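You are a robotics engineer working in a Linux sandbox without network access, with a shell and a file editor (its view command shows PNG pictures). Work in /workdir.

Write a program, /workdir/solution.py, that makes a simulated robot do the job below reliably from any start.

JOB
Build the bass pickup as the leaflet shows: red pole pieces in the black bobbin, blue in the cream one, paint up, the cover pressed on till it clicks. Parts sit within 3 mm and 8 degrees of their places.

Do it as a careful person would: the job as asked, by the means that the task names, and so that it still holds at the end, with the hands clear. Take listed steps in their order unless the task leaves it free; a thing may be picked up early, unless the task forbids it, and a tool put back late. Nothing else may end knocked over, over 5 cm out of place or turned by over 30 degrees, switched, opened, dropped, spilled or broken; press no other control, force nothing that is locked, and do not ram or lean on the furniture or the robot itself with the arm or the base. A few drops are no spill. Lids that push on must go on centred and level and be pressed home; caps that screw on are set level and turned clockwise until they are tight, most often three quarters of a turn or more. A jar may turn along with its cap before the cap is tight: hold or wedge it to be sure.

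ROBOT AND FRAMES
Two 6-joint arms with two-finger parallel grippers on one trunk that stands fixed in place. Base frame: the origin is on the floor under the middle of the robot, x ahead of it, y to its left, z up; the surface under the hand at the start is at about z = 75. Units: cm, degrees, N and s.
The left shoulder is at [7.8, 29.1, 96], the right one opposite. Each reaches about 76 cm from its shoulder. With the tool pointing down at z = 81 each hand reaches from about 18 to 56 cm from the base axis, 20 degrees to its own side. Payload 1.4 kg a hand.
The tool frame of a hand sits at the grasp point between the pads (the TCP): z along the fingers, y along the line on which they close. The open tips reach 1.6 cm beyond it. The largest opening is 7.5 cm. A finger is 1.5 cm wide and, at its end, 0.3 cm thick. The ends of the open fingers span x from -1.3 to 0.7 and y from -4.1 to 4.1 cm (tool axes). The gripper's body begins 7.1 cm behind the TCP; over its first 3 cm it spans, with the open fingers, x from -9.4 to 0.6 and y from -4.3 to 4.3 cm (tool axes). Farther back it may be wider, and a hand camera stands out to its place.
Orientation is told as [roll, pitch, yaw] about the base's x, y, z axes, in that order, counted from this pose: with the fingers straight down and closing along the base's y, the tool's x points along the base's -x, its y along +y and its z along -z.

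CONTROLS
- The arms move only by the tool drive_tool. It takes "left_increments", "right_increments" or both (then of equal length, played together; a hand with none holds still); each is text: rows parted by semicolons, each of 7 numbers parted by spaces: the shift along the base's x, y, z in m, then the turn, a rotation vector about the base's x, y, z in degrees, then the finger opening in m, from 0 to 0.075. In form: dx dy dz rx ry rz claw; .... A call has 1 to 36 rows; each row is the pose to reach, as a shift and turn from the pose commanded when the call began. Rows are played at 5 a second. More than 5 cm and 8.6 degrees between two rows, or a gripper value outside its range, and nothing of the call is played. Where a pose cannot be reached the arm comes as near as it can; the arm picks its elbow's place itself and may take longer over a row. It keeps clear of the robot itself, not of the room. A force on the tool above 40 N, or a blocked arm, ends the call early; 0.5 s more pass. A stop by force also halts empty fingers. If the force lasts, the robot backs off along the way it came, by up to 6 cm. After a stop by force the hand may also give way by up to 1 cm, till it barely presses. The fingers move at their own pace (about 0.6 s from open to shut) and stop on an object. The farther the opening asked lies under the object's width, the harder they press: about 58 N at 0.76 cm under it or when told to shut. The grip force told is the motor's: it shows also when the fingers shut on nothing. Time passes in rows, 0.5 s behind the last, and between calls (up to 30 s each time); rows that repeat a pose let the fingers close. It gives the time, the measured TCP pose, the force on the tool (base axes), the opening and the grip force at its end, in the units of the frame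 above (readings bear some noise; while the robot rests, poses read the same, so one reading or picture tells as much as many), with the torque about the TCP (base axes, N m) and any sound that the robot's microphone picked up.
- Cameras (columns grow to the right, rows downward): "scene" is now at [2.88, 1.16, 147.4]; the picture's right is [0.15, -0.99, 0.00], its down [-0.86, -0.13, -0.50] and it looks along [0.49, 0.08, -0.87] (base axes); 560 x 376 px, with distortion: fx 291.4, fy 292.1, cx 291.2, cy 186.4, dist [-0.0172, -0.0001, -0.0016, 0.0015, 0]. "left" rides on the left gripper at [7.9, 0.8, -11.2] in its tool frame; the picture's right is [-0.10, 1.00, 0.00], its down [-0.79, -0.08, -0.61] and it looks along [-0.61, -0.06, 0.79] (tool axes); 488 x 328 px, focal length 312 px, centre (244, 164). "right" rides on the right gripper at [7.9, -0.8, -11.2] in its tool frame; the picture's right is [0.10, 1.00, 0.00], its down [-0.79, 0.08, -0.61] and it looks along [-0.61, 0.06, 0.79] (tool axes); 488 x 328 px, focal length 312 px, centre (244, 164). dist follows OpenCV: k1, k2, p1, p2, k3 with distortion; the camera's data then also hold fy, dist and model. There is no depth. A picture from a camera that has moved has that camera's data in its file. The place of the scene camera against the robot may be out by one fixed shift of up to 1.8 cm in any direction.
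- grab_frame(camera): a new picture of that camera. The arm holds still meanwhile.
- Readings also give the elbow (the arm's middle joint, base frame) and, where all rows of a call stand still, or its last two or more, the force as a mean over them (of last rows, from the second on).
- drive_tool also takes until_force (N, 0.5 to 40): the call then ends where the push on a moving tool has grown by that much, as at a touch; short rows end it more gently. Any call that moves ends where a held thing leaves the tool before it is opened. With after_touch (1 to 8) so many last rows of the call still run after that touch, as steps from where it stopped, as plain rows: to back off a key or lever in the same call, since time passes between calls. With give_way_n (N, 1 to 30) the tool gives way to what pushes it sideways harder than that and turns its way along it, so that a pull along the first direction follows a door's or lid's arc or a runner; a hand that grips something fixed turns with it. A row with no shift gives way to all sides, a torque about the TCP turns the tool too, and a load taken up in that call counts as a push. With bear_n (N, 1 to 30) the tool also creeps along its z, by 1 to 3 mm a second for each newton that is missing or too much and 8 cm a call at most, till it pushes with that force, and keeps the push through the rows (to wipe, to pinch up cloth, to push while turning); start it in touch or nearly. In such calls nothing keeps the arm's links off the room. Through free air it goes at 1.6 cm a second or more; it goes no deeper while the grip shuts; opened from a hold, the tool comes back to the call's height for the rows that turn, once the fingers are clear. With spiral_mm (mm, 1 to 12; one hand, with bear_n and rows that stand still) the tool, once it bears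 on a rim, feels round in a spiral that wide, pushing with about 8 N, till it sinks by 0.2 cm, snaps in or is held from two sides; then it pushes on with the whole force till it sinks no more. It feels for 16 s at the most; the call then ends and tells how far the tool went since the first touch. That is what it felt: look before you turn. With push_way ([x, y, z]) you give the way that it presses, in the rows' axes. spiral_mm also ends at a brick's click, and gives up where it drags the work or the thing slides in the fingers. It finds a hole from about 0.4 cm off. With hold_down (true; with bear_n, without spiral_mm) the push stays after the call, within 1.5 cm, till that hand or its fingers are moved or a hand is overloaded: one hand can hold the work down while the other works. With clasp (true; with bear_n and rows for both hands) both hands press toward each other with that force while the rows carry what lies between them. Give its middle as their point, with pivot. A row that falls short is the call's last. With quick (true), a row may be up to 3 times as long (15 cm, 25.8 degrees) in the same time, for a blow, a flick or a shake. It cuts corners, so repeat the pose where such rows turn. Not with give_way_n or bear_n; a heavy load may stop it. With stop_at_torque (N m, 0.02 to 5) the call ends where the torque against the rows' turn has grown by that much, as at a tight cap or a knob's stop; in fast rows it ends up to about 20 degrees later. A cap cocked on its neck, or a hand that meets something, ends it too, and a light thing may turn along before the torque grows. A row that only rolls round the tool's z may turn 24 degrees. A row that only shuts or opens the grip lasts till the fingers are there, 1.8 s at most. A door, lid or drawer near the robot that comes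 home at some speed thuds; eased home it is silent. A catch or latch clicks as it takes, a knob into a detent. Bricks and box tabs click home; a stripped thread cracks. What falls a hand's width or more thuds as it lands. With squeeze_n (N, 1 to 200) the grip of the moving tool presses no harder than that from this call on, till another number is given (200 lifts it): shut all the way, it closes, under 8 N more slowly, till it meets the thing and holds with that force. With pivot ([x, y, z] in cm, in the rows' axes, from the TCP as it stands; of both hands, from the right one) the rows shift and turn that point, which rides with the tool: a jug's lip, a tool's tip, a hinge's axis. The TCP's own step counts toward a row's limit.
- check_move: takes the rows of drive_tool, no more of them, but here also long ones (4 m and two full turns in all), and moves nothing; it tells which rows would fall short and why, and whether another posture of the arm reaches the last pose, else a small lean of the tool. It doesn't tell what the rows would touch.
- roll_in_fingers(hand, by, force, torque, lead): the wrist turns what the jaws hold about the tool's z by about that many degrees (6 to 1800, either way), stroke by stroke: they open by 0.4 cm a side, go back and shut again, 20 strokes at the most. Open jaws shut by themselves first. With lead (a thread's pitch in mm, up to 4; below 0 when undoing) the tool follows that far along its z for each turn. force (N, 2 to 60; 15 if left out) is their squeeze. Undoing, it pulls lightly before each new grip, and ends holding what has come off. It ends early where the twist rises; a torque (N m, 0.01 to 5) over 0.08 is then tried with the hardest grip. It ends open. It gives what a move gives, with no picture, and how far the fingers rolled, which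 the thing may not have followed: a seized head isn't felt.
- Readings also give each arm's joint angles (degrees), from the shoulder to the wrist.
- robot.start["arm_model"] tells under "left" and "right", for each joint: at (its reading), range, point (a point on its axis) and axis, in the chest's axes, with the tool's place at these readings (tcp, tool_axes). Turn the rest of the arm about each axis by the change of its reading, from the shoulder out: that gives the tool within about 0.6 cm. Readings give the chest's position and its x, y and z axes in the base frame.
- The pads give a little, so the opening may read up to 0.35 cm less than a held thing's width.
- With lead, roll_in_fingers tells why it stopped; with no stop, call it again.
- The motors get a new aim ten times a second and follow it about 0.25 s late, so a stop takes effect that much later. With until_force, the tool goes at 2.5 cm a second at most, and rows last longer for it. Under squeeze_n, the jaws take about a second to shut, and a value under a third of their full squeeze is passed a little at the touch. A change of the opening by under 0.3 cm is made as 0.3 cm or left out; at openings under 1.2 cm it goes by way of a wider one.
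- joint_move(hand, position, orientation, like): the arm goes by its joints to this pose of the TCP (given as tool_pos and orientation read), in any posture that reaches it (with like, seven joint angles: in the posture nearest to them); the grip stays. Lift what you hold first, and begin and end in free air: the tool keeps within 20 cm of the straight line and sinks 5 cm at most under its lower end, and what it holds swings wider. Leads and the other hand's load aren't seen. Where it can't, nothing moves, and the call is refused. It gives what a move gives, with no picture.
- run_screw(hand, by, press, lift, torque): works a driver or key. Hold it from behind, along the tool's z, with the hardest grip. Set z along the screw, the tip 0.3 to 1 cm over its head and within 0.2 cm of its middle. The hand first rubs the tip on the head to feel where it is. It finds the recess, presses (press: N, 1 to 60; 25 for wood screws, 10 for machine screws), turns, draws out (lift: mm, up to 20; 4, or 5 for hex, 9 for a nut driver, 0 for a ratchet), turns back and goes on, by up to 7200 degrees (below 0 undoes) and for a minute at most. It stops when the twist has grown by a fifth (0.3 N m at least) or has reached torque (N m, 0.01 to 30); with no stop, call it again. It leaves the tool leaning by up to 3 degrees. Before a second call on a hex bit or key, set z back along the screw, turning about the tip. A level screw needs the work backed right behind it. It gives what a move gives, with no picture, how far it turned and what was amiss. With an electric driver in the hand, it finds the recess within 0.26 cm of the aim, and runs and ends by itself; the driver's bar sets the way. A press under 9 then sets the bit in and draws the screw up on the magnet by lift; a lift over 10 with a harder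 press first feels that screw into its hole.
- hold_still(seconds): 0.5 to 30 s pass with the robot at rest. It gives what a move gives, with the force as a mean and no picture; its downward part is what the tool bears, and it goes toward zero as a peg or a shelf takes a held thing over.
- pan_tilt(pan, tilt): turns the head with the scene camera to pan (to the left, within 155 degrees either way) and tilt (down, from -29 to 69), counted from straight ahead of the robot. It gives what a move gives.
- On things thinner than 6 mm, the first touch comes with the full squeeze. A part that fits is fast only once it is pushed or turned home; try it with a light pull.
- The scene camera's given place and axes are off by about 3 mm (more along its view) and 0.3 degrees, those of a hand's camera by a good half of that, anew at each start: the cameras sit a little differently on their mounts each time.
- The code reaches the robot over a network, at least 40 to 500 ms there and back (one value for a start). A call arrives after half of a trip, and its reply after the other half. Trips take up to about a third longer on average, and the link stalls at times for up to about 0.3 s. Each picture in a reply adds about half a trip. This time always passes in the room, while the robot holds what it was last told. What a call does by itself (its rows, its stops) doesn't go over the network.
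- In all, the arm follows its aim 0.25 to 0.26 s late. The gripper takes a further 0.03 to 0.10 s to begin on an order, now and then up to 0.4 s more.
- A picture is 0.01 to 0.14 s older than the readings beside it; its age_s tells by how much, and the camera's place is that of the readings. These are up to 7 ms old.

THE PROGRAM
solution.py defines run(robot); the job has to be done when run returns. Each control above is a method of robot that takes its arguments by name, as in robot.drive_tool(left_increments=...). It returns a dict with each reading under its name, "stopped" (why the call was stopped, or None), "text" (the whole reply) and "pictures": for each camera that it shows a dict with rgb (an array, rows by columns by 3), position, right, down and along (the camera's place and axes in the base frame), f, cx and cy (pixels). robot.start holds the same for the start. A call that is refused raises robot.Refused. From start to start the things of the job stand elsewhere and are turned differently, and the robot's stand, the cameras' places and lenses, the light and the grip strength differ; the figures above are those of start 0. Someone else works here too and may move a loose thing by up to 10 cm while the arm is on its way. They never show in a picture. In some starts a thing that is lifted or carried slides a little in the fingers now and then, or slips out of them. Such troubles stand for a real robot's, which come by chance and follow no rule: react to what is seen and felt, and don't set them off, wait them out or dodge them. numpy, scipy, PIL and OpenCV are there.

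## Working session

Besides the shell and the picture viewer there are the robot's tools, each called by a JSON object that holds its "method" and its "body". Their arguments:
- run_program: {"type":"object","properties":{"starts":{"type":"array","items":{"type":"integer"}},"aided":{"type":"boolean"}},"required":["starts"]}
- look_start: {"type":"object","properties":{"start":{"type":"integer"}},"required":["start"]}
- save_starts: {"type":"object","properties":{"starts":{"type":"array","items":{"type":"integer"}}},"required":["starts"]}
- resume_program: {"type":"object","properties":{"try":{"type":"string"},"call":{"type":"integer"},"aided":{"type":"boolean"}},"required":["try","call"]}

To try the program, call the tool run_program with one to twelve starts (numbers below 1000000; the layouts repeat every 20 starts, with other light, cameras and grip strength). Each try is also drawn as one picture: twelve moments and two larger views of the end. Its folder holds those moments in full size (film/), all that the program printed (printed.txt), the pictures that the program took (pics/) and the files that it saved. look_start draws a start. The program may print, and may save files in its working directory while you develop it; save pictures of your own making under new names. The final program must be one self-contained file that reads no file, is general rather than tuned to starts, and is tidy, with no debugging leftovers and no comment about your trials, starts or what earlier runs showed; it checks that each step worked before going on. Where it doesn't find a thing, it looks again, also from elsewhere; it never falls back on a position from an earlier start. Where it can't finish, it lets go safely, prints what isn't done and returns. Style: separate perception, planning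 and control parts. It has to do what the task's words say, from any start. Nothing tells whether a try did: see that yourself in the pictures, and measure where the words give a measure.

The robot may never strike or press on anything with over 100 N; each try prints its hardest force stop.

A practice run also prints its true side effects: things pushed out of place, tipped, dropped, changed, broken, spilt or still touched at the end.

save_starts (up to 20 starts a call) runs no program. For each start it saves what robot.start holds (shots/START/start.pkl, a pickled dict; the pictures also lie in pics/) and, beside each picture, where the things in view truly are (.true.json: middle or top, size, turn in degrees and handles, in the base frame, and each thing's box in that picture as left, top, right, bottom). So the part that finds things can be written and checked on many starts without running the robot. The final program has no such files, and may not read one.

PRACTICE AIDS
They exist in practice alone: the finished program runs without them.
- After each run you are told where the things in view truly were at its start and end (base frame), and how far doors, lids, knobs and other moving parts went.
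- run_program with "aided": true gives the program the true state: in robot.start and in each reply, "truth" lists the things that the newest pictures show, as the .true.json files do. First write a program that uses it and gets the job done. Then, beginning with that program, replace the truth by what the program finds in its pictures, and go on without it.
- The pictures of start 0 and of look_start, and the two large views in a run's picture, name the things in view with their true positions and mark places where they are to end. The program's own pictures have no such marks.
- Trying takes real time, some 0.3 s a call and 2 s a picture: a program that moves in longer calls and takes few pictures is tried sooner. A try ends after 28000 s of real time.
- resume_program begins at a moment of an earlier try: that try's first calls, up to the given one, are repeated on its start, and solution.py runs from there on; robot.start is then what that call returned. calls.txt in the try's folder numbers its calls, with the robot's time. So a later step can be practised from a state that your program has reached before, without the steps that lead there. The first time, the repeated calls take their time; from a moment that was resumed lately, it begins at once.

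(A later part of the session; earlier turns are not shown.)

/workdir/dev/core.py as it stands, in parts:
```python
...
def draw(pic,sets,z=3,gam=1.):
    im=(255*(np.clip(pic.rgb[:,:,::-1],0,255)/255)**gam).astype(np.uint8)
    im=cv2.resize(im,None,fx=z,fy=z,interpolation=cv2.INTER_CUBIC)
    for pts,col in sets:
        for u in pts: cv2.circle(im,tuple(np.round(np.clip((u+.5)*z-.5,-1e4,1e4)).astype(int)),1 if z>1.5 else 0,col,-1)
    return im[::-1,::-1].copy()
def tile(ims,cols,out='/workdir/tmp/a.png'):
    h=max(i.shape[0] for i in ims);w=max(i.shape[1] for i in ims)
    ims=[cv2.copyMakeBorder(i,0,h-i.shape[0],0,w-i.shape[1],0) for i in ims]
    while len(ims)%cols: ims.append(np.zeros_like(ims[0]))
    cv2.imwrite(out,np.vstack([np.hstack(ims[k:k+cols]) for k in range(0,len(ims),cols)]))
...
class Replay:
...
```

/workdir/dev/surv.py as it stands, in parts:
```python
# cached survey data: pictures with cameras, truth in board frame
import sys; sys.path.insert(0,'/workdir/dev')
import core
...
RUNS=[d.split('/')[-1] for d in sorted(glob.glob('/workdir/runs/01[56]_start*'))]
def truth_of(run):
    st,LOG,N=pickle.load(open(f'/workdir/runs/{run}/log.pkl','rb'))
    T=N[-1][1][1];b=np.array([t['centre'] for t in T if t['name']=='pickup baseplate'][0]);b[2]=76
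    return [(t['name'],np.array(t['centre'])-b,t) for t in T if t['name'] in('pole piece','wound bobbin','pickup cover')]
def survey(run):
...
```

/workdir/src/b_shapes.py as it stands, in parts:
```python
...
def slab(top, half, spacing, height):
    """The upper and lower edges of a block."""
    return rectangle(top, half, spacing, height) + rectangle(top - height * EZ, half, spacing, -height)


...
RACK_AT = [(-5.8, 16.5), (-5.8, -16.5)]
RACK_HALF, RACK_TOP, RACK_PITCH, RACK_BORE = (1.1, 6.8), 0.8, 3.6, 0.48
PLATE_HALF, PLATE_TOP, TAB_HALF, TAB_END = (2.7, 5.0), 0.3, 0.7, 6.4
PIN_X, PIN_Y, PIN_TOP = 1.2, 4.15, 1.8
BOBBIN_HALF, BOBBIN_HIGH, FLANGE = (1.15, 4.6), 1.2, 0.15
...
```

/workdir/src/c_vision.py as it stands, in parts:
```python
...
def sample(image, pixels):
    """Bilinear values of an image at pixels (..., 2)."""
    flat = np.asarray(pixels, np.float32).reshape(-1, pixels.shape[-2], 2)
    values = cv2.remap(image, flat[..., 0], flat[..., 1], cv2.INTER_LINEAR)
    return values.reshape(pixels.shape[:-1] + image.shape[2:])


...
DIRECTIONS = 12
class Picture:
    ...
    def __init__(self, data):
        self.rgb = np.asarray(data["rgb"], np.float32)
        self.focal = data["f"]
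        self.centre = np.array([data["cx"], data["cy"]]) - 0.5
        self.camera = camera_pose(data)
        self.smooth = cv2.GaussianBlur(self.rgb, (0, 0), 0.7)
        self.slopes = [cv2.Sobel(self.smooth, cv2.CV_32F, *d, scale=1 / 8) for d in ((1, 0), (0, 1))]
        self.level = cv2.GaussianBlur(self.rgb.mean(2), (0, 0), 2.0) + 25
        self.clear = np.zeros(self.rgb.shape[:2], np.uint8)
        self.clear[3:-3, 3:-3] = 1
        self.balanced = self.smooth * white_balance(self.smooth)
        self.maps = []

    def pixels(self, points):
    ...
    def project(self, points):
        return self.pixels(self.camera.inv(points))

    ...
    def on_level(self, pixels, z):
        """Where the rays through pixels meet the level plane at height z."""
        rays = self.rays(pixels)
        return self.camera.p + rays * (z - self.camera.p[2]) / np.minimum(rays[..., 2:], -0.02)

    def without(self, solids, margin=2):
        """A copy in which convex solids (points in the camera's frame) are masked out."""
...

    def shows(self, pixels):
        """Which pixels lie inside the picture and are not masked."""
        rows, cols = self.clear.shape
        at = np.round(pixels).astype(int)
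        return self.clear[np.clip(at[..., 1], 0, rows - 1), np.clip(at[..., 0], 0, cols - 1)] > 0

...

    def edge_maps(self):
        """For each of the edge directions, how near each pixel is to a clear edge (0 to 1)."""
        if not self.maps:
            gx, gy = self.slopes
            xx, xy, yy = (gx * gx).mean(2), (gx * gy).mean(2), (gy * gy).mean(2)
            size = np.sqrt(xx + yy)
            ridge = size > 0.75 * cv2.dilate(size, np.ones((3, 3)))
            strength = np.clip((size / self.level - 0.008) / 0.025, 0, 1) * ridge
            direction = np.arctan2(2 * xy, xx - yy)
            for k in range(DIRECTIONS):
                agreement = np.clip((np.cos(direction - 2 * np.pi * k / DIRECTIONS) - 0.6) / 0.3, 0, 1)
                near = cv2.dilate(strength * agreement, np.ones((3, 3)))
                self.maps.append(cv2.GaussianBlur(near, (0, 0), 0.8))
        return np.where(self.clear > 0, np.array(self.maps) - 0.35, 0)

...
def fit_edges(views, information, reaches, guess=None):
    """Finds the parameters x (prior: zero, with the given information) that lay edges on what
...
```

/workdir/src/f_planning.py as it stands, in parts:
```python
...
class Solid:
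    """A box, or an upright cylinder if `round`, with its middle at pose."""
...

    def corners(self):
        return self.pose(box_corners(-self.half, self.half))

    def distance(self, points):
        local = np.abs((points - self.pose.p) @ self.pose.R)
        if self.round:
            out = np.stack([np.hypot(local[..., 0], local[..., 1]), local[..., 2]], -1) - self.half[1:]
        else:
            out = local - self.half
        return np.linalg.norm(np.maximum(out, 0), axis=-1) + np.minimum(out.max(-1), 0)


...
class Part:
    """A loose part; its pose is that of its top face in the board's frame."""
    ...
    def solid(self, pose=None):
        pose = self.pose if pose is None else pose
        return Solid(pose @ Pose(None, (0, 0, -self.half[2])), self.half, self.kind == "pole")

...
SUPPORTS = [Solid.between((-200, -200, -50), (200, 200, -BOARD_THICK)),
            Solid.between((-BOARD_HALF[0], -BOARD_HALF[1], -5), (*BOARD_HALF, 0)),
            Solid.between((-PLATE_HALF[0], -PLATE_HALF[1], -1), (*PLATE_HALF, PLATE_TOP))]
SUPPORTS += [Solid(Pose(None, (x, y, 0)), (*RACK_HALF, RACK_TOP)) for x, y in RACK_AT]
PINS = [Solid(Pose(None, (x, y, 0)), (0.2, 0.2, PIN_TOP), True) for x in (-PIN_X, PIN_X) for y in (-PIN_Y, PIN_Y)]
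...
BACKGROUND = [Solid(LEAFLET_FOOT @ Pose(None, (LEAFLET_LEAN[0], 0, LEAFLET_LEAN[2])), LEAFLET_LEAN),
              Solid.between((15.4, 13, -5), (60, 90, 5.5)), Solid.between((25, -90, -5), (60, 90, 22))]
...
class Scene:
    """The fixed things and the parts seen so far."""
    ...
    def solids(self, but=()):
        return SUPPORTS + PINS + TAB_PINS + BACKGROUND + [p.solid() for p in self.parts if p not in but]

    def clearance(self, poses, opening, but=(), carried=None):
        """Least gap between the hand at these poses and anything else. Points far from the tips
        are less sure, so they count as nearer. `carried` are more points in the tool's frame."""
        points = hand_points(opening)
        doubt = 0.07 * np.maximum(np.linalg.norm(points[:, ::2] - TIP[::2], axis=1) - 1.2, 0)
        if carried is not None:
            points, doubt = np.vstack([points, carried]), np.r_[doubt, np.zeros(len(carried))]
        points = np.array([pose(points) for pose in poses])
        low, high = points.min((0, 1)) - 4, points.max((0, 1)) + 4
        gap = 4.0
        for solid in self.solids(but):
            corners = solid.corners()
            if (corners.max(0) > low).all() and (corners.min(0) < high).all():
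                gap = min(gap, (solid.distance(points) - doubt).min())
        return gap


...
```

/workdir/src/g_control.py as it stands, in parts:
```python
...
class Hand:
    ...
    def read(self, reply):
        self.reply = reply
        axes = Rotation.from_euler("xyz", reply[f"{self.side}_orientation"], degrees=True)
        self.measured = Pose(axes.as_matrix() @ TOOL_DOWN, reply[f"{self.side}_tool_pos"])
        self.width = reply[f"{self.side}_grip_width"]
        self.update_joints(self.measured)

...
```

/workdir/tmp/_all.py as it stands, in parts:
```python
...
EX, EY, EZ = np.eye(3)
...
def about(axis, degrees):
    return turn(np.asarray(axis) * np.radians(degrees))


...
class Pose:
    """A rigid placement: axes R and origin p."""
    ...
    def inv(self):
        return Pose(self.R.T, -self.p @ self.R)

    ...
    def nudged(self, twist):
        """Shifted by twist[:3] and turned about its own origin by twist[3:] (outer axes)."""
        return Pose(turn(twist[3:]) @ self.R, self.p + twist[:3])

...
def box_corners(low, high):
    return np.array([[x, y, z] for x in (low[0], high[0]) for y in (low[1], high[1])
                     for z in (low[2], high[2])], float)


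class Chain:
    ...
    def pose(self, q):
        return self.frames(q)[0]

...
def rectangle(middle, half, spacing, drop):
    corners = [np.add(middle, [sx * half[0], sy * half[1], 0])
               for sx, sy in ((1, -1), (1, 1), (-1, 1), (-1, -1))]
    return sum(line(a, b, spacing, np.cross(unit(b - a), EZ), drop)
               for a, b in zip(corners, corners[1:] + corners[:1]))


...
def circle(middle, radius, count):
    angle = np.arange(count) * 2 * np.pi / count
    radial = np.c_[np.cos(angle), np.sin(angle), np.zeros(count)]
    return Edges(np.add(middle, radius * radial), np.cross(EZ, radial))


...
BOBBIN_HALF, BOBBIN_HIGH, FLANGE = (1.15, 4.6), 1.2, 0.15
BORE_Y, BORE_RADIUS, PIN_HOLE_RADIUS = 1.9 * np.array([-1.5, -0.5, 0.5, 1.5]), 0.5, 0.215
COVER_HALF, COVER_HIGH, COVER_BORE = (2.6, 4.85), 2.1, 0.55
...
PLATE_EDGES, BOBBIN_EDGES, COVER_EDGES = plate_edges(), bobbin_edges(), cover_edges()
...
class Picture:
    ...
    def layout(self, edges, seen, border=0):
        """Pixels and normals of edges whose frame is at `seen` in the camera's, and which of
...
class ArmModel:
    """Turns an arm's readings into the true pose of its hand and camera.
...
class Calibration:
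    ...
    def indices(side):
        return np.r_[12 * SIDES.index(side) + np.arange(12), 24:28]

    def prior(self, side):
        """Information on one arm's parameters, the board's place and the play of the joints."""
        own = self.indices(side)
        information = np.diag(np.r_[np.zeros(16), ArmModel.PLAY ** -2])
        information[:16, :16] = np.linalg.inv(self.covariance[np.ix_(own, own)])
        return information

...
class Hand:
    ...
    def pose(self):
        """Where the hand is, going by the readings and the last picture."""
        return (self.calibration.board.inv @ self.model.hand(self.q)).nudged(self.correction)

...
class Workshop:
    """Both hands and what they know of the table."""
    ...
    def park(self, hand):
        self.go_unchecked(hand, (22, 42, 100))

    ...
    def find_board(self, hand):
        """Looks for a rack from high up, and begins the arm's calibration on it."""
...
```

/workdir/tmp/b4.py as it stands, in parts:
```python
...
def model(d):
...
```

View /workdir/tmp/a.png

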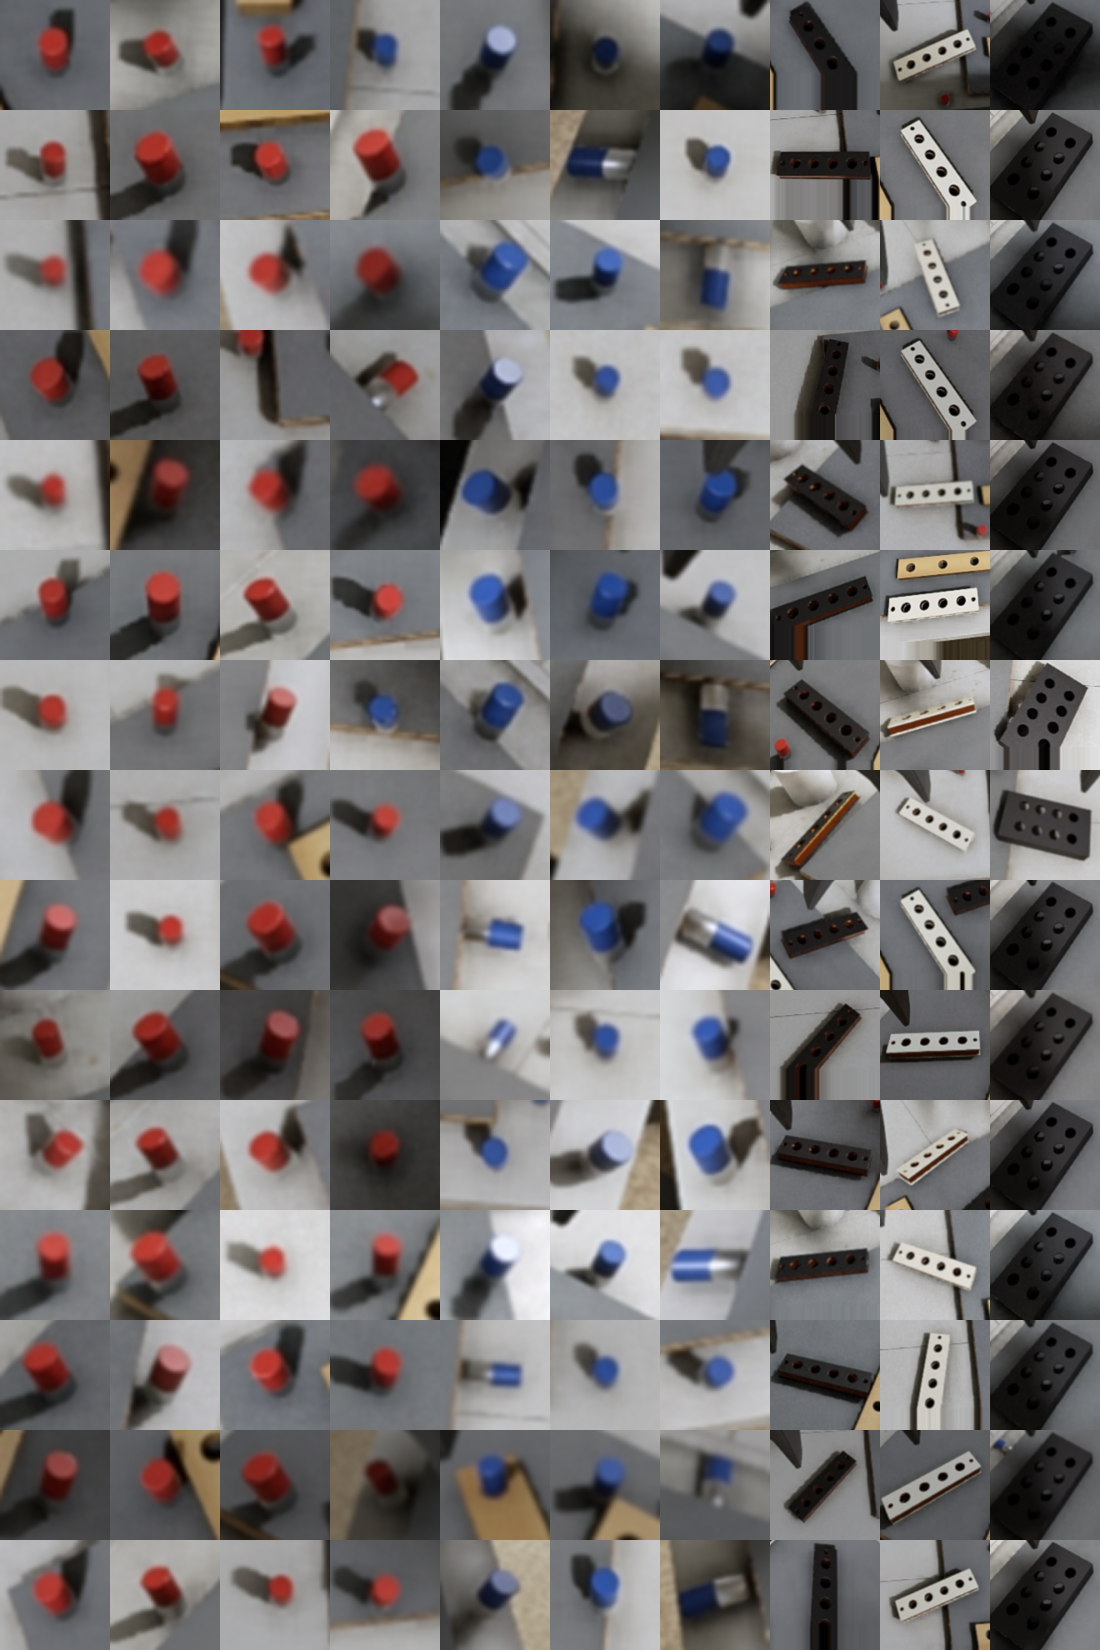

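```bash
cd /workdir && cat > src/g_finding.py <<'E'
# ======================================================================================
# Perception: finding the parts
# ======================================================================================

def paint_map(picture, colour):
    """How clearly each pixel shows red or blue paint (0 to 1)."""
    red, green, blue = np.moveaxis(picture.balanced, 2, 0)
    if colour == "red":
        chroma, full = red - green - 2.5 * np.maximum(green - blue, 0), red
    else:
        chroma, full = blue - np.maximum(red, green - 0.3 * (blue - red)), blue
    return np.clip((chroma / (np.minimum(full, 130) + 15) - 0.14) / 0.16, 0, 1)


class Volume:
    """Gathers what several pictures show at each point of a grid over the table."""

    LOW, STEP, SHAPE = np.array([-16.0, -42.0, -0.75]), 0.25, (16, 350, 136)

    def __init__(self, pictures):
        self.pictures = pictures
        self.shown = [self.cast(p, p.clear.astype(np.float32)) > 0.5 for p in pictures]
        self.views = np.sum(self.shown, 0, np.float32)

    def point(self, index):
        return self.LOW + self.STEP * np.asarray(index)[..., ::-1]

    def cast(self, picture, image):
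        """The image's value at each grid point."""
        lens = np.array([[picture.focal, 0, picture.centre[0]], [0, picture.focal, picture.centre[1]], [0, 0, 1]])
        levels = []
        for k in range(self.SHAPE[0]):
            plane = np.c_[self.STEP * EX, self.STEP * EY, self.point((k, 0, 0)) - picture.camera.p]
            levels.append(cv2.warpPerspective(image, lens @ picture.camera.R.T @ plane, self.SHAPE[:0:-1],
                                              flags=cv2.INTER_LINEAR | cv2.WARP_INVERSE_MAP))
        return np.array(levels)

    def paint(self, colour):
        """The share of the pictures that show paint at each grid point."""
        total = sum(self.cast(p, paint_map(p, colour)) * shown for p, shown in zip(self.pictures, self.shown))
        return total / (self.views + 0.5)

    def edges(self):
        """Evidence for a level edge of each direction through each grid point."""
        total = np.zeros((DIRECTIONS, *self.SHAPE), np.float32)
        for picture in self.pictures:
            pixels, tangents = picture.edge_points()
            along = picture.on_level(pixels + tangents, 0) - picture.on_level(pixels, 0)
            bins = np.arctan2(along[:, 1], along[:, 0]) / np.pi * DIRECTIONS
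            marks = np.zeros(total.shape, np.uint8)
            for k in range(self.SHAPE[0]):
                points = picture.on_level(pixels, self.point((k, 0, 0))[2])
                i, j, _ = np.round((points - self.LOW) / self.STEP).astype(int).T
                inside = (i >= 0) & (i < self.SHAPE[2]) & (j >= 0) & (j < self.SHAPE[1])
                for rounded in (np.floor, np.ceil):
                    marks[rounded(bins[inside]).astype(int) % DIRECTIONS, k, j[inside], i[inside]] = 1
            marks = marks.reshape(-1, self.SHAPE[2])
            total += (marks + cv2.dilate(marks, np.ones((3, 3)))).reshape(total.shape)
        return (40 * total / (self.views + 1)).astype(np.int16)

    def peaks(self, scores, least, apart, count):
        """Indices of the highest scores that are at least `apart` cm from each other."""
        scores, reach = scores.copy(), int(apart / self.STEP)
        for _ in range(count):
            k, j, i = np.unravel_index(scores.argmax(), scores.shape)
            if scores[k, j, i] < least:
                return
            yield k, j, i
            scores[:, max(0, j - reach):j + reach + 1, max(0, i - reach):i + reach + 1] = 0

    def match(self, evidence, edges, attitudes):
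        """At each grid point, the best score of the edges in any attitude, and which that is."""
        pad = (12, 24, 24)
        evidence = np.pad(evidence, [(0, 0)] + [(n, n) for n in pad])
        best, which = np.zeros(self.SHAPE, np.int16), np.zeros(self.SHAPE, np.int16)
        for number, R in enumerate(attitudes):
            tangents = edges.tangents @ R.T
            bins = np.round(np.arctan2(tangents[:, 1], tangents[:, 0]) / np.pi * DIRECTIONS).astype(int)
            offsets = np.round(edges.points @ R.T / self.STEP).astype(int)[:, ::-1] + pad
            score = np.zeros(self.SHAPE, np.int16)
            for direction, offset in zip(bins % DIRECTIONS, offsets):
                score += evidence[(direction, *(slice(o, o + n) for o, n in zip(offset, self.SHAPE)))]
            which[score > best] = number
            np.maximum(best, score, out=best)
        return best / len(edges), which
E
python3 - <<'E'
import re
s=open('/workdir/src/c_vision.py').read()
s=s.replace('''    def edge_maps(self):''','''    def edge_points(self):
        """Pixels on clear edges, and the direction in which each edge runs."""
        gx, gy = self.slopes
        xx, xy, yy = (gx * gx).mean(2), (gx * gy).mean(2), (gy * gy).mean(2)
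        size = np.sqrt(xx + yy)
        strong = (size > 0.04 * self.level) & (size > 0.85 * cv2.dilate(size, np.ones((3, 3))))
        rows, cols = np.nonzero(strong & (self.clear > 0))
        angle = np.arctan2(2 * xy, xx - yy)[rows, cols] / 2
        return np.c_[cols, rows], np.c_[-np.sin(angle), np.cos(angle)]

    def edge_maps(self):''')
open('/workdir/src/c_vision.py','w').write(s)
E
git init -q . 2>/dev/null; printf 'runs\nshots\ntmp\nstart0\nlooks\n__pycache__\n' > .gitignore; mv src/g_control.py src/h_control.py; mv src/h_skills.py src/i_workshop.py
cat > tmp/s3.py <<'E'
import sys; sys.path.insert(0,'/workdir/dev')
from surv import *
from scipy import ndimage
TB=rectangle((0,0,0),BOBBIN_HALF,.9,0)+sum(circle((0,y,0),BORE_RADIUS,8) for y in BORE_Y)
TC=rectangle((0,0,0),COVER_HALF,.9,0)+sum(circle((x,y,0),COVER_BORE,6) for y in BORE_Y for x in(-1.2,1.2))
FLAT=[about(EZ,a) for a in range(0,180,6)]
for r in RUNS:
    P=survey(r);T=truth_of(r);t0=time.time();V=Volume(P);out=r[9:]+' '
    def near(p,name): 
        d=[(np.hypot(*(c-p)[:2]),t) for n,c,t in T if n==name];d=min(d,key=lambda a:a[0]);return ('' if d[0]<1 else 'X')+('t%d'%d[1]['tilt'] if d[0]<1 and d[1]['tilt'] else '')
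    for col in('red','blue'):
        S=ndimage.uniform_filter(V.paint(col),3)
        out+=col[0]+': '+' '.join('%.2f%s'%(S[i],near(V.point(i),'pole piece')) for i in V.peaks(S,.2,.8,6))+' '
    t1=time.time();E=V.edges();t2=time.time()
    for nm,TT in(('wound bobbin',TB),('pickup cover',TC)):
        S,w=V.match(E,TT,FLAT);out+='| '+' '.join('%.0f%s'%(S[i],near(V.point(i),nm)) for i in V.peaks(S,5,2.5,6 if TT is TB else 3))
    print(out,'%.1f %.1f %.1f'%(t1-t0,t2-t1,time.time()-t2))
E
python3 tmp/s3.py
```

```text
0 r: 0.94 0.91 0.88 0.84 0.62X 0.61X b: 0.92 0.90 0.89 0.81 0.67X 0.66X | 53 47t7 45X 41X 39X 39X| 59 30X 30X 0.4 0.5 0.5
1 r: 0.93 0.93 0.89 0.89 0.63X 0.62X b: 0.91 0.89t90 0.85t90 0.84 0.68X 0.65X | 66 46t8 45X 40X 39X 38X| 57 34X 30X 0.3 0.4 0.5
2 r: 0.94 0.89 0.86 0.84 0.62X 0.62X b: 0.91 0.88 0.85 0.80t90 0.63X 0.61X | 60 47X 40X 40X 40X 38t15| 59 32X 30X 0.3 0.4 0.5
3 r: 0.84t90 0.80 0.67 0.67 0.58t90 0.57X b: 0.87 0.85 0.83 0.77 0.66X 0.64X | 58 46X 42 39X 38X 37X| 58 31X 30X 0.3 0.4 0.5
4 r: 0.92 0.86 0.86 0.85 0.64X 0.64X b: 0.94 0.90 0.90 0.86 0.64X 0.61X | 53t8 46 42X 40X 40X 39X| 54 28X 28X 0.3 0.4 0.5
5 r: 0.90 0.90 0.89 0.87 0.65X 0.65X b: 0.95 0.90 0.85 0.84 0.69X 0.62X | 55 53 44X 39X 39X 39X| 54 34X 32X 0.3 0.4 0.5
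11 r: 0.91 0.89 0.89 0.88 0.60X 0.59X b: 0.89 0.88 0.86t90 0.81 0.63X 0.63X | 53 40X 40X 39X 38X 38X| 48t7 28X 26X 0.3 0.4 0.5
12 r: 0.92 0.86 0.86 0.86 0.61X 0.60X b: 0.92 0.87 0.86 0.76 0.71X 0.57 | 48 39X 39X 39X 39X 38X| 43t7 25X 24X 0.3 0.4 0.5
14 r: 0.92 0.91 0.86 0.85 0.67X 0.66X b: 0.88t90 0.88 0.86t90 0.86 0.71X 0.57X | 66 48 42X 40X 39X 39X| 52 34X 28X 0.3 0.4 0.5
17 r: 0.94 0.92 0.88 0.86 0.67X 0.66X b: 0.90t90 0.87 0.86 0.84 0.53X 0.53X | 59 44X 41X 40 39X 39X| 53 28X 28X 0.3 0.4 0.5
18 r: 0.94 0.88 0.86 0.85 0.65X 0.64X b: 0.84 0.84 0.83 0.79 0.64X 0.63X | 57 47t23 42X 40X 40X 39X| 54 28X 28X 0.3 0.4 0.6
19 r: 0.94 0.93 0.93 0.86 0.64X 0.63X b: 0.95 0.90t90 0.87 0.86 0.66X 0.54X | 51t8 48 46X 40X 39X 39X| 58 31X 30X 0.3 0.4 0.5
6 r: 0.94 0.94 0.86 0.85 0.66X 0.64X b: 0.88t90 0.85 0.84 0.81 0.65X 0.61X | 55 53 43X 40X 40X 39X| 54 29X 28X 0.3 0.4 0.5
8 r: 0.93 0.88 0.86 0.82 0.62X 0.61X b: 0.89 0.86 0.85 0.79t90 0.65X 0.63X | 61 45 45X 41X 41X 40X| 54 32X 28X 0.3 0.4 0.5
9 r: 0.91 0.86 0.85 0.83 0.66X 0.65X b: 0.92 0.86t90 0.85 0.82 0.73X 0.64X | 53 47t10 42X 40X 39X 39X| 54 28X 28X 0.3 0.4 0.5
```

```bash
cd /workdir && python3 - <<'E'
s=open('/workdir/src/b_shapes.py').read()
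s=s.replace("PIN_X, PIN_Y, PIN_TOP = 1.2, 4.15, 1.8","PIN_X, PIN_Y, PIN_TOP, SEAT = 1.2, 4.15, 1.8, 0.2")
open('/workdir/src/b_shapes.py','w').write(s)
s=open('/workdir/src/c_vision.py').read()
s=s.replace('''    def shows(self, pixels):''','''    def hiding(self, solids, margin=1):
        """A copy in which solids (given in the board's frame) are masked out."""
        return self.without([self.camera.inv(solid.outline()) for solid in solids], margin)

    def shows(self, pixels):''')
s=s.replace("        self.maps = []\n","        self.maps, self.paints = [], {}\n")
s=s.replace('''    def edge_points(self):''','''    def paint(self, colour):
        """How clearly each pixel shows red or blue paint (0 to 1)."""
        if colour not in self.paints:
            red, green, blue = np.moveaxis(self.balanced, 2, 0)
            if colour == "red":
                chroma, full = red - green - 2.5 * np.maximum(green - blue, 0), red
            else:
                chroma, full = blue - np.maximum(red, green - 0.3 * (blue - red)), blue
            self.paints[colour] = np.clip((chroma / (np.minimum(full, 130) + 15) - 0.14) / 0.16, 0, 1)
        return self.paints[colour] * self.clear

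    def edge_points(self):''')
open('/workdir/src/c_vision.py','w').write(s)
s=open('/workdir/src/f_planning.py').read()
s=s.replace('''    def corners(self):
        return self.pose(box_corners(-self.half, self.half))
''','''    def outline(self):
        """Points whose convex hull is the solid."""
        if self.round:
            return self.pose(np.vstack([circle(EZ * z, self.half[0], 12).points for z in (-self.half[2], self.half[2])]))
        return self.pose(box_corners(-self.half, self.half))
''').replace("corners = solid.corners()","corners = solid.outline()")
open('/workdir/src/f_planning.py','w').write(s)
s=open('/workdir/src/g_finding.py').read()
a=s.index('def paint_map');b=s.index('class Volume')
s=s[:a]+s[b:]
s=s.replace("paint_map(p, colour)","p.paint(colour)")
s+='''

def fit_part(part, pictures, spread, reaches=(4, 3, 2)):
    """Moves a part to where its edges fit the pictures best. `spread` is how far it may shift
    (cm) and turn (degrees) along the board's axes."""
    base = part.pose
    views = [(p, part.edges(p.camera.inv @ base), lambda x, eye=p.camera.inv: eye @ base.nudged(x)) for p in pictures]
    fit = fit_edges(views, information_of(spread), reaches)
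    part.pose = base.nudged(fit.x)
    return fit


def information_of(spread):
    return np.diag((np.r_[spread[:3], np.radians(spread[3:])] + 1e-4) ** -2)


TOP_FACES = {"bobbin": rectangle((0, 0, 0), BOBBIN_HALF, 1.2, 0) + sum(circle((0, y, 0), BORE_RADIUS, 8) for y in BORE_Y),
             "cover": rectangle((0, 0, 0), COVER_HALF, 0.9, 0)
             + sum(circle((x, y, 0), COVER_BORE, 6) for x in (-PIN_X, PIN_X) for y in BORE_Y)}


def attitudes(tilts):
    """Turns of a long part that lies level, or tilted over one of the board's edges."""
    leans = [about(axis, tilt) for tilt in tilts for axis in ((EX, EY, -EX, -EY) if tilt else (EX,))]
    return [lean @ about(EZ, yaw) for lean in leans for yaw in range(0, 180, 6)]


def shade(part, pictures):
    """Whether a bobbin's top face is black or cream."""
    spots = part.pose([(x, y, 0) for x in (-0.8, 0.8) for y in (-3.8, -1.9, 0, 1.9, 3.8)])
    ratios = []
    for picture in pictures:
        pixels = picture.project(spots)
        usual = np.median(picture.level[picture.clear > 0])
        ratios += list(sample(picture.level, pixels)[picture.shows(pixels)] / usual)
    return "cream" if ratios and np.median(ratios) > 0.85 else "black"


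def find_blocks(kind, count, pictures, scene):
    """Up to `count` bobbins or covers that the pictures show, apart from those in the scene."""
    found = []
    pictures = [p.hiding(RACKS + [part.solid() for part in scene.parts if part.kind != "pole"]) for p in pictures]
    for tilts in ((0,), (9, 18, 28, 38)):
        volume, turns = Volume(pictures), attitudes(tilts)
        scores, which = volume.match(volume.edges(), TOP_FACES[kind], turns)
        for index in volume.peaks(scores * volume.open, 22, 1.5, 6):
            part = Part(kind, "black", Pose(turns[which[index]], volume.point(index)))
            fit_part(part, pictures, (0.3, 0.3, 0.3, 6, 6, 4), (6, 4, 3))
            fit = fit_part(part, pictures, (0.2, 0.2, 0.2, 4, 4, 3), (3, 2))
            DBG.append((part,scores[index],fit.share,fit.matched,scene.gap_under(part),hole_share(part,pictures)))
            if fit.share > 0.6 and fit.matched > 80 and abs(scene.gap_under(part)) < 0.4 and hole_share(part,pictures)>.5:
                if kind == "bobbin":
                    part.colour = shade(part, pictures)
                found.append(part)
                if len(found) == count:
                    return found
                pictures = [p.hiding([part.solid()]) for p in pictures]
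    return found


def hole_share(part, pictures):
    """The share of the rims of a part's holes that the pictures show where they should be."""
    edges = part.edges(None)
    edges = edges[(np.abs(edges.points[:, :2]) < part.half[:2] - 0.1).all(1)]
    views = [(p, edges, lambda x, seen=p.camera.inv @ part.pose: seen.nudged(x)) for p in pictures]
    return fit_edges(views, information_of(np.zeros(6)), (2,)).share

DBG=[]
'''
s=s.replace('''        self.views = np.sum(self.shown, 0, np.float32)
''','''        self.views = np.sum(self.shown, 0, np.float32)
        points = self.point(np.moveaxis(np.indices(self.SHAPE), 0, -1))
        self.open = np.all([solid.distance(points) > 0 for solid in BACKGROUND[:1]], 0)
''')
open('/workdir/src/g_finding.py','w').write(s)
s=open('/workdir/src/f_planning.py').read()
s=s.replace('''SUPPORTS += [Solid(Pose(None, (x, y, 0)), (*RACK_HALF, RACK_TOP)) for x, y in RACK_AT]''','''RACKS = [Solid(Pose(None, (x, y, RACK_TOP / 2)), (*RACK_HALF, RACK_TOP / 2)) for x, y in RACK_AT]
SUPPORTS += RACKS''')
s=s.replace('''    def clearance(self''','''    def gap_under(self, part):
        """How far a part is from touching anything else; negative if it sinks into something."""
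        return min(solid.distance(part.solid().surface()).min() for solid in self.solids([part]))

    def clearance(self''')
s=s.replace('''    def distance(self, points):''','''    def surface(self):
        """Points along the solid's edges and, if it is round, its sides."""
        if self.round:
            return self.pose(np.vstack([circle(EZ * z, self.half[0], 12).points
                                        for z in np.linspace(-1, 1, 4) * self.half[2]]))
        return self.pose(slab(EZ * self.half[2], self.half, 0.4, 2 * self.half[2]).points)

    def distance(self, points):''')
open('/workdir/src/f_planning.py','w').write(s)
E
cat > tmp/s4.py <<'E'
import sys; sys.path.insert(0,'/workdir/dev')
from surv import *
for r in RUNS:
    P=survey(r);T=truth_of(r);t0=time.time();S=Scene();DBG.clear()
    def near(part): 
        name={'pole':'pole piece','bobbin':'wound bobbin','cover':'pickup cover'}[part.kind]
        d=[(np.linalg.norm(c-part.middle),t) for n,c,t in T if n==name];d=min(d,key=lambda a:a[0]);return 'X' if d[0]>1 else 'e%.2f t%d/%d'%(d[0],part.tilt,d[1]['tilt'])
    S.parts+=find_blocks('cover',1,P,S);S.parts+=find_blocks('bobbin',2,P,S)
    print(r[9:],len(S.parts),[p.colour[0] for p in S.parts],'%.1fs'%(time.time()-t0),' | '.join('%s %d %.2f %d g%.2f h%.2f'%(near(d[0]),*d[1:]) for d in DBG))
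E
python3 tmp/s4.py
```

```text
0 3 ['b', 'b', 'c'] 1.8s e0.11 t0/0 58 0.91 2197 g0.04 h0.92 | e0.04 t0/0 53 0.83 1370 g0.01 h0.81 | e0.09 t8/7 49 0.93 554 g-0.03 h0.95
1 3 ['b', 'c', 'b'] 1.8s e0.10 t0/0 56 0.93 2471 g0.02 h0.92 | e0.03 t1/0 65 0.97 1421 g-0.03 h0.98 | X 48 0.23 115 g0.48 h0.03 | X 47 0.39 191 g-0.09 h0.20 | e0.09 t7/8 44 0.85 543 g0.00 h0.80
2 3 ['b', 'c', 'b'] 1.8s e0.11 t0/0 59 0.85 2029 g0.01 h0.87 | e0.03 t3/0 59 0.75 704 g-0.07 h0.62 | X 47 0.23 92 g0.42 h0.05 | X 47 0.33 114 g0.41 h0.23 | e0.07 t19/15 37 0.67 1039 g-0.02 h0.52
3 3 ['b', 'c', 'b'] 1.8s e0.14 t0/0 57 0.92 2253 g0.05 h0.91 | e0.05 t1/0 57 0.76 1150 g-0.08 h0.78 | X 43 0.26 115 g-0.33 h0.09 | X 42 0.38 199 g0.11 h0.16 | e0.15 t2/0 41 0.61 724 g-0.15 h0.50
4 3 ['b', 'c', 'b'] 1.7s e0.09 t0/0 53 0.78 1859 g-0.02 h0.78 | e0.10 t7/8 52 0.74 438 g-0.12 h0.58 | e0.09 t0/0 44 0.67 951 g0.02 h0.58
5 3 ['b', 'b', 'c'] 1.6s e0.09 t0/0 53 0.88 2162 g-0.00 h0.82 | e0.05 t1/0 55 0.85 1671 g-0.00 h0.74 | e0.02 t0/0 52 0.95 529 g-0.03 h0.99
11 2 ['b', 'b'] 5.1s e0.03 t6/7 48 0.94 900 g0.03 h0.97 | e0.06 t2/0 54 0.83 949 g-0.05 h0.79 | X 43 0.22 64 g-0.78 h0.10 | X 40 0.13 75 g0.27 h0.05 | X 34 0.20 46 g-0.33 h0.09 | X 30 0.39 97 g-0.81 h0.21 | X 30 0.18 101 g-1.28 h0.14 | X 34 0.51 109 g-1.35 h0.00 | X 32 0.42 177 g0.60 h0.28 | e0.36 t53/40 31 0.57 826 g-0.54 h0.48 | e0.95 t45/0 31 0.56 265 g-0.84 h0.10 | X 31 0.52 858 g-0.82 h0.61 | X 31 0.44 165 g0.32 h0.36
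12 1 ['b'] 5.0s e0.07 t6/7 43 0.86 966 g-0.00 h0.83 | e0.27 t10/0 47 0.72 360 g-0.44 h0.67 | X 40 0.45 102 g-0.73 h0.16 | X 36 0.17 98 g-0.98 h0.11 | X 36 0.52 240 g-0.58 h0.47 | X 33 0.50 253 g-0.56 h0.42 | e0.38 t10/27 31 0.40 567 g-0.13 h0.26 | e0.27 t10/0 46 0.72 360 g-0.44 h0.67 | X 38 0.49 255 g-0.59 h0.44 | X 37 0.52 239 g-0.57 h0.48 | e0.25 t29/27 36 0.58 812 g-0.16 h0.36 | X 35 0.44 100 g-0.50 h0.14 | X 33 0.47 459 g-0.62 h0.60
14 3 ['b', 'c', 'b'] 1.7s e0.15 t1/0 52 0.79 1879 g0.01 h0.70 | e0.05 t2/0 66 0.84 1197 g-0.07 h0.75 | X 50 0.43 195 g-0.44 h0.13 | e0.21 t1/0 47 0.65 1006 g0.13 h0.58
17 3 ['b', 'c', 'b'] 1.8s e0.07 t0/0 52 0.86 2249 g-0.04 h0.79 | e0.09 t0/0 58 0.82 1257 g0.05 h0.80 | X 43 0.27 138 g-1.03 h0.04 | X 43 0.16 99 g-2.34 h0.17 | e0.25 t1/0 40 0.72 357 g0.19 h0.59
18 3 ['b', 'b', 'c'] 5.2s e0.12 t0/0 54 0.87 2102 g0.02 h0.87 | e0.05 t2/0 57 0.84 1151 g-0.01 h0.81 | e0.37 t7/23 48 0.57 457 g-0.02 h0.58 | X 41 0.56 164 g-0.38 h0.13 | X 40 0.40 221 g-0.35 h0.11 | X 38 0.40 306 g-0.03 h0.43 | X 36 0.41 365 g-0.03 h0.35 | e0.07 t24/23 50 0.87 740 g0.03 h0.76
19 3 ['b', 'c', 'b'] 1.8s e0.10 t0/0 58 0.90 2174 g0.00 h0.92 | e0.14 t7/8 51 0.85 619 g-0.02 h0.80 | X 47 0.65 77 g-1.10 h0.00 | e0.07 t4/0 47 0.78 1422 g-0.04 h0.64
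6 3 ['b', 'c', 'b'] 1.7s e0.07 t0/0 53 0.86 2140 g-0.02 h0.79 | e0.09 t0/0 54 0.86 550 g-0.02 h0.92 | e0.03 t0/0 52 0.80 1094 g-0.01 h0.79
8 3 ['b', 'c', 'b'] 1.7s e0.10 t0/0 53 0.83 2049 g0.01 h0.77 | e0.06 t1/0 60 0.90 1228 g0.01 h0.87 | X 47 0.20 109 g-0.21 h0.11 | e0.09 t1/0 45 0.79 448 g-0.08 h0.66
9 3 ['b', 'b', 'c'] 1.6s e0.16 t1/0 54 0.85 1980 g0.04 h0.80 | e0.07 t0/0 53 0.77 1171 g0.04 h0.73 | e0.24 t11/10 47 0.66 541 g-0.09 h0.59
```

```bash
cd /workdir && cat > tmp/s5.py <<'E'
import sys; sys.path.insert(0,'/workdir/dev')
from surv import *
ims=[]
for n,k in ((3,-1),(14,-1),(12,-3),(11,7)):
    r=[r for r in RUNS if r.endswith('start%d'%n)][0]
    P=survey(r);S=Scene();DBG.clear()
    S.parts+=find_blocks('cover',1,P,S);S.parts+=find_blocks('bobbin',2,P,S)
    part=DBG[k][0] if n!=11 else DBG[9][0];row=[]
    for p in P:
        seen=p.camera.inv@part.pose;u,nn,ok=p.layout(BOBBIN_EDGES,seen)
        if ok.sum()<90: continue
        im=draw(p,[(u[ok],(0,255,0))],z=3,gam=.55)[::-1,::-1].copy()
        row.append(cv2.getRectSubPix(im,(300,300),tuple((p.project(part.middle)*3).astype(float)))[::-1,::-1])
    row=(row+[row[0]*0]*5)[:5];ims+=row
tile(ims,5)
E
python3 tmp/s5.py
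```

```text
(no output)
```

View /workdir/tmp/a.png

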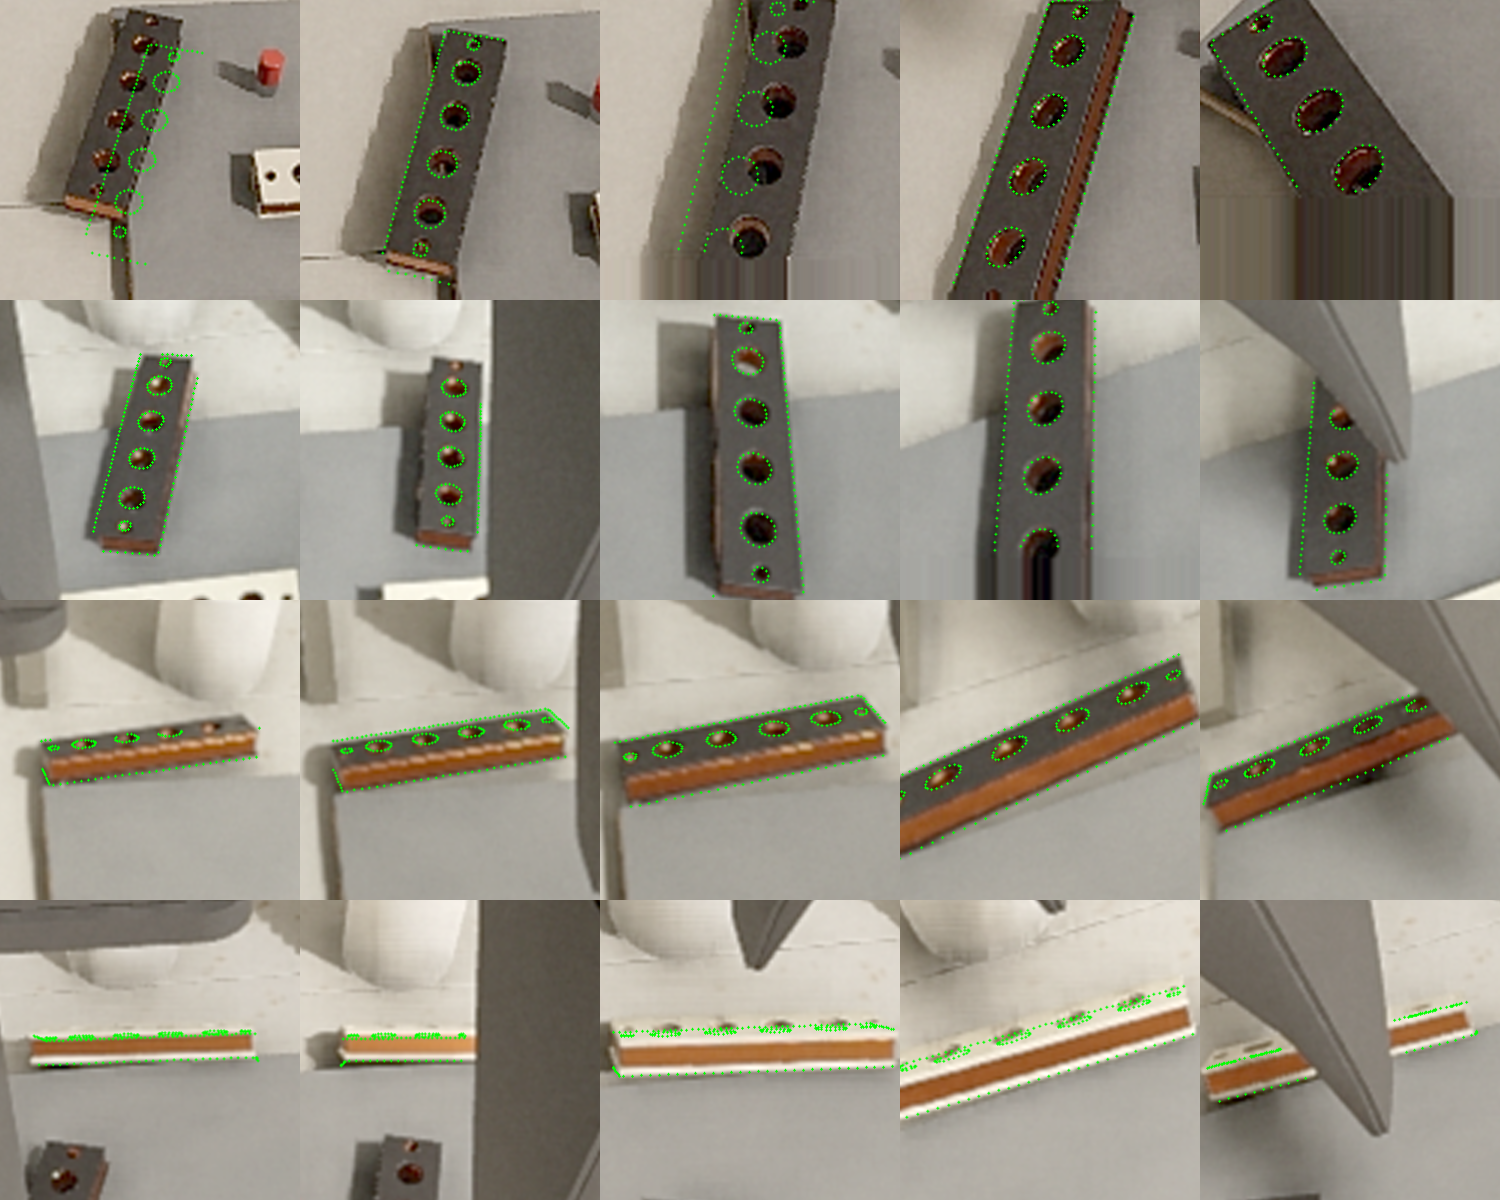

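```bash
cd /workdir && cat > tmp/s6.py <<'E'
import sys; sys.path.insert(0,'/workdir/dev')
from surv import *
A=[]
for run in RUNS:
    R=Replay(run);W=Workshop(R);C=W.calibration;ob=C.observe;o=[]
    def obs(side,p,q,guess=None):
        pr=C.prior(side);f=ob(side,p,q,guess);o.append('%.0f%s'%(f.x@pr@f.x,'' if f.share>.75 else '!'));return f
    C.observe=obs
    for h in W.hands: W.park(h)
    for h in W.hands: W.find_board(h);P=W.survey(h);W.park(h);A.append(np.degrees(h.model.params))
    print(run[9:],' '.join(o))
A=np.array(A);print(A[::2].mean(0),A[1::2].mean(0),A.std(0),np.abs(A).max(0),sep='\n')
E
python3 tmp/s6.py
```

```text
0 1 9 3 4 2 1 2 1 4 4 3 4 2 7 6 8 7 6
1 10 7 1 1 3 3 4 1 2 2 6 3 0 3 4 7 1 2
2 0 2 1 1 3 1 4 3 2! 4 7 4 0 4 5 9 2 1
3 20 16! 21! 10 17 5 18 5 9 4 8 6 2 9 4 2 3 3
4 3 1 4 5! 2 2 2 2 1! 4 3 2 0 2 3 3 1 2
5 2 3 1 0 2 1 3 2 1 2 4 3 1 2 5 6 1 1
11 1 4 1 0 2 2 4 2 3! 2 5 3 0 1 2 4 1 3
12 6 9 5 0 2 3 6 14 2 3 7 5 0 1 5 7 3 1
14 23 11 10 1 4 7 10 16 4! 4 5 4 2 1 4 10 1 1
17 31 4 3 0 7 7 11 7 6 3 8 3 1 3 2 8 3 2
18 3 1 3 0 1 2 5 2 3 2 6 2 0 1 4 9 1 3
19 1 5 2 0! 2 2 3 1 3! 3 1 2 0 1 3 4 2 2
6 2 5 5 1 5 4 2 3 2 3 4 3 2! 1 5 6 2 2
8 3 1 2 0 1 4 5 4 5 1 1 2 0 3 1 7! 1 4
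9 19 11 9 1 4 5 7 18 4! 3 2 2 0 0 2 6 1 1
[ 0.123 -1.151  0.767  0.262  0.549 -0.012  0.801  0.155  1.121  0.157  0.022  0.005]
[ 0.966 -0.913  0.063 -0.711  0.948 -0.368  0.827  0.195  0.704 -0.066 -0.005  0.   ]
[0.953 0.497 0.732 1.721 1.3   1.729 0.403 0.182 0.356 0.154 0.083 0.053]
[2.955 2.998 2.585 4.657 4.257 3.464 2.589 0.549 1.919 0.434 0.227 0.153]
```

```bash
cd /workdir && cat > tmp/s6.py <<'E'
import sys; sys.path.insert(0,'/workdir/dev')
from surv import *
ArmModel.PLAY=np.radians([0.4,0.3,0.3,0.4,0.4,0.4])
for run in RUNS:
    R=Replay(run);W=Workshop(R);C=W.calibration;ob=C.observe;o=[];D={'left':[],'right':[]}
    def obs(side,p,q,guess=None):
        pr=C.prior(side);f=ob(side,p,q,guess);o.append('%.0f%s'%(f.x@pr@f.x,'' if f.share>.75 else '!'));D[side].append((p,q));return f
    C.observe=obs
    for h in W.hands: W.park(h)
    for h in W.hands: W.find_board(h);P=W.survey(h);W.park(h)
    print(run[9:],' '.join(o),*[np.degrees(np.array([C.match(s,p,q).x[16:] for p,q in D[s]])).std(0).round(2) for s in D])
E
python3 tmp/s6.py
```

```text
0 0 5 1 0 1 1 1 0 1 1 1 2 0 2 2 3 4 1 [0.11 0.05 0.05 0.08 0.17 0.07] [0.15 0.12 0.08 0.15 0.24 0.2 ]
1 5 5 1 2! 1 1 2 0 1 1 2 1 0 1 1 5 1 1 [0.09 0.11 0.04 0.07 0.18 0.14] [0.1  0.07 0.06 0.07 0.29 0.1 ]
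2 0 1 1 0 1 1 2 2 1 2 3 2 0 2 2 4 1 0 [0.1  0.1  0.05 0.08 0.12 0.13] [0.12 0.09 0.06 0.1  0.24 0.15]
3 11 8 1 0 3 2 4 0 2 1 2 1 1 2 1 1 2 1 [0.15 0.08 0.04 0.14 0.25 0.13] [0.15 0.04 0.08 0.11 0.19 0.13]
4 2 0 2 1! 1 1 1 1 1! 2 1 1 0 1 2 3 0 1 [0.17 0.1  0.04 0.1  0.2  0.12] [0.1  0.08 0.03 0.1  0.24 0.14]
5 1 1 0 0 2 1 2 1 0 1 2 1 0 1 1 3 1 0 [0.1  0.09 0.01 0.08 0.15 0.14] [0.09 0.08 0.04 0.06 0.25 0.1 ]
11 1 1 1 4! 1 1 2 1 1! 0 2 1 0 0 1 2 1 1 [0.14 0.08 0.04 0.15 0.21 0.14] [0.08 0.06 0.04 0.09 0.22 0.11]
12 4 5 3 0 1 2 3 9 1 1 3 2 0 1 2 4 2 1 [0.16 0.09 0.12 0.1  0.25 0.25] [0.06 0.13 0.06 0.09 0.27 0.12]
14 10 4 5 0 2 3 4 7 1 1 2 1 0 0 1 3 1 1 [0.19 0.11 0.11 0.11 0.37 0.13] [0.11 0.12 0.06 0.08 0.23 0.11]
17 16 4 3 0 3 2 3 3 1 1 3 1 0 1 1 2 2 1 [0.12 0.13 0.09 0.09 0.25 0.15] [0.11 0.12 0.05 0.14 0.27 0.14]
18 2 0 1 0 1 1 2 1 1 1 2 1 0 1 1 2 0 1 [0.14 0.05 0.07 0.14 0.21 0.1 ] [0.11 0.08 0.06 0.07 0.28 0.16]
19 0 2 1 0! 1 1 2 1 1! 1 1 1 0 1 1 2 1 1 [0.11 0.07 0.05 0.11 0.14 0.12] [0.08 0.08 0.05 0.08 0.18 0.15]
6 2 1 2 0 3 1 2 0 2 1 1 1 8 1 1 4 1 1 [0.12 0.1  0.05 0.11 0.2  0.16] [0.09 0.1  0.06 0.08 0.26 0.11]
8 1 0 0 1 1 1 2 1 1 0 1 1 0 1 0 2! 0 2 [0.14 0.08 0.06 0.12 0.14 0.12] [0.14 0.09 0.03 0.07 0.15 0.13]
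9 11 6 5 1 2 2 4 12 1! 1 1 1 1 0 1 2 1 1 [0.15 0.08 0.12 0.1  0.33 0.15] [0.06 0.08 0.03 0.07 0.14 0.08]
```

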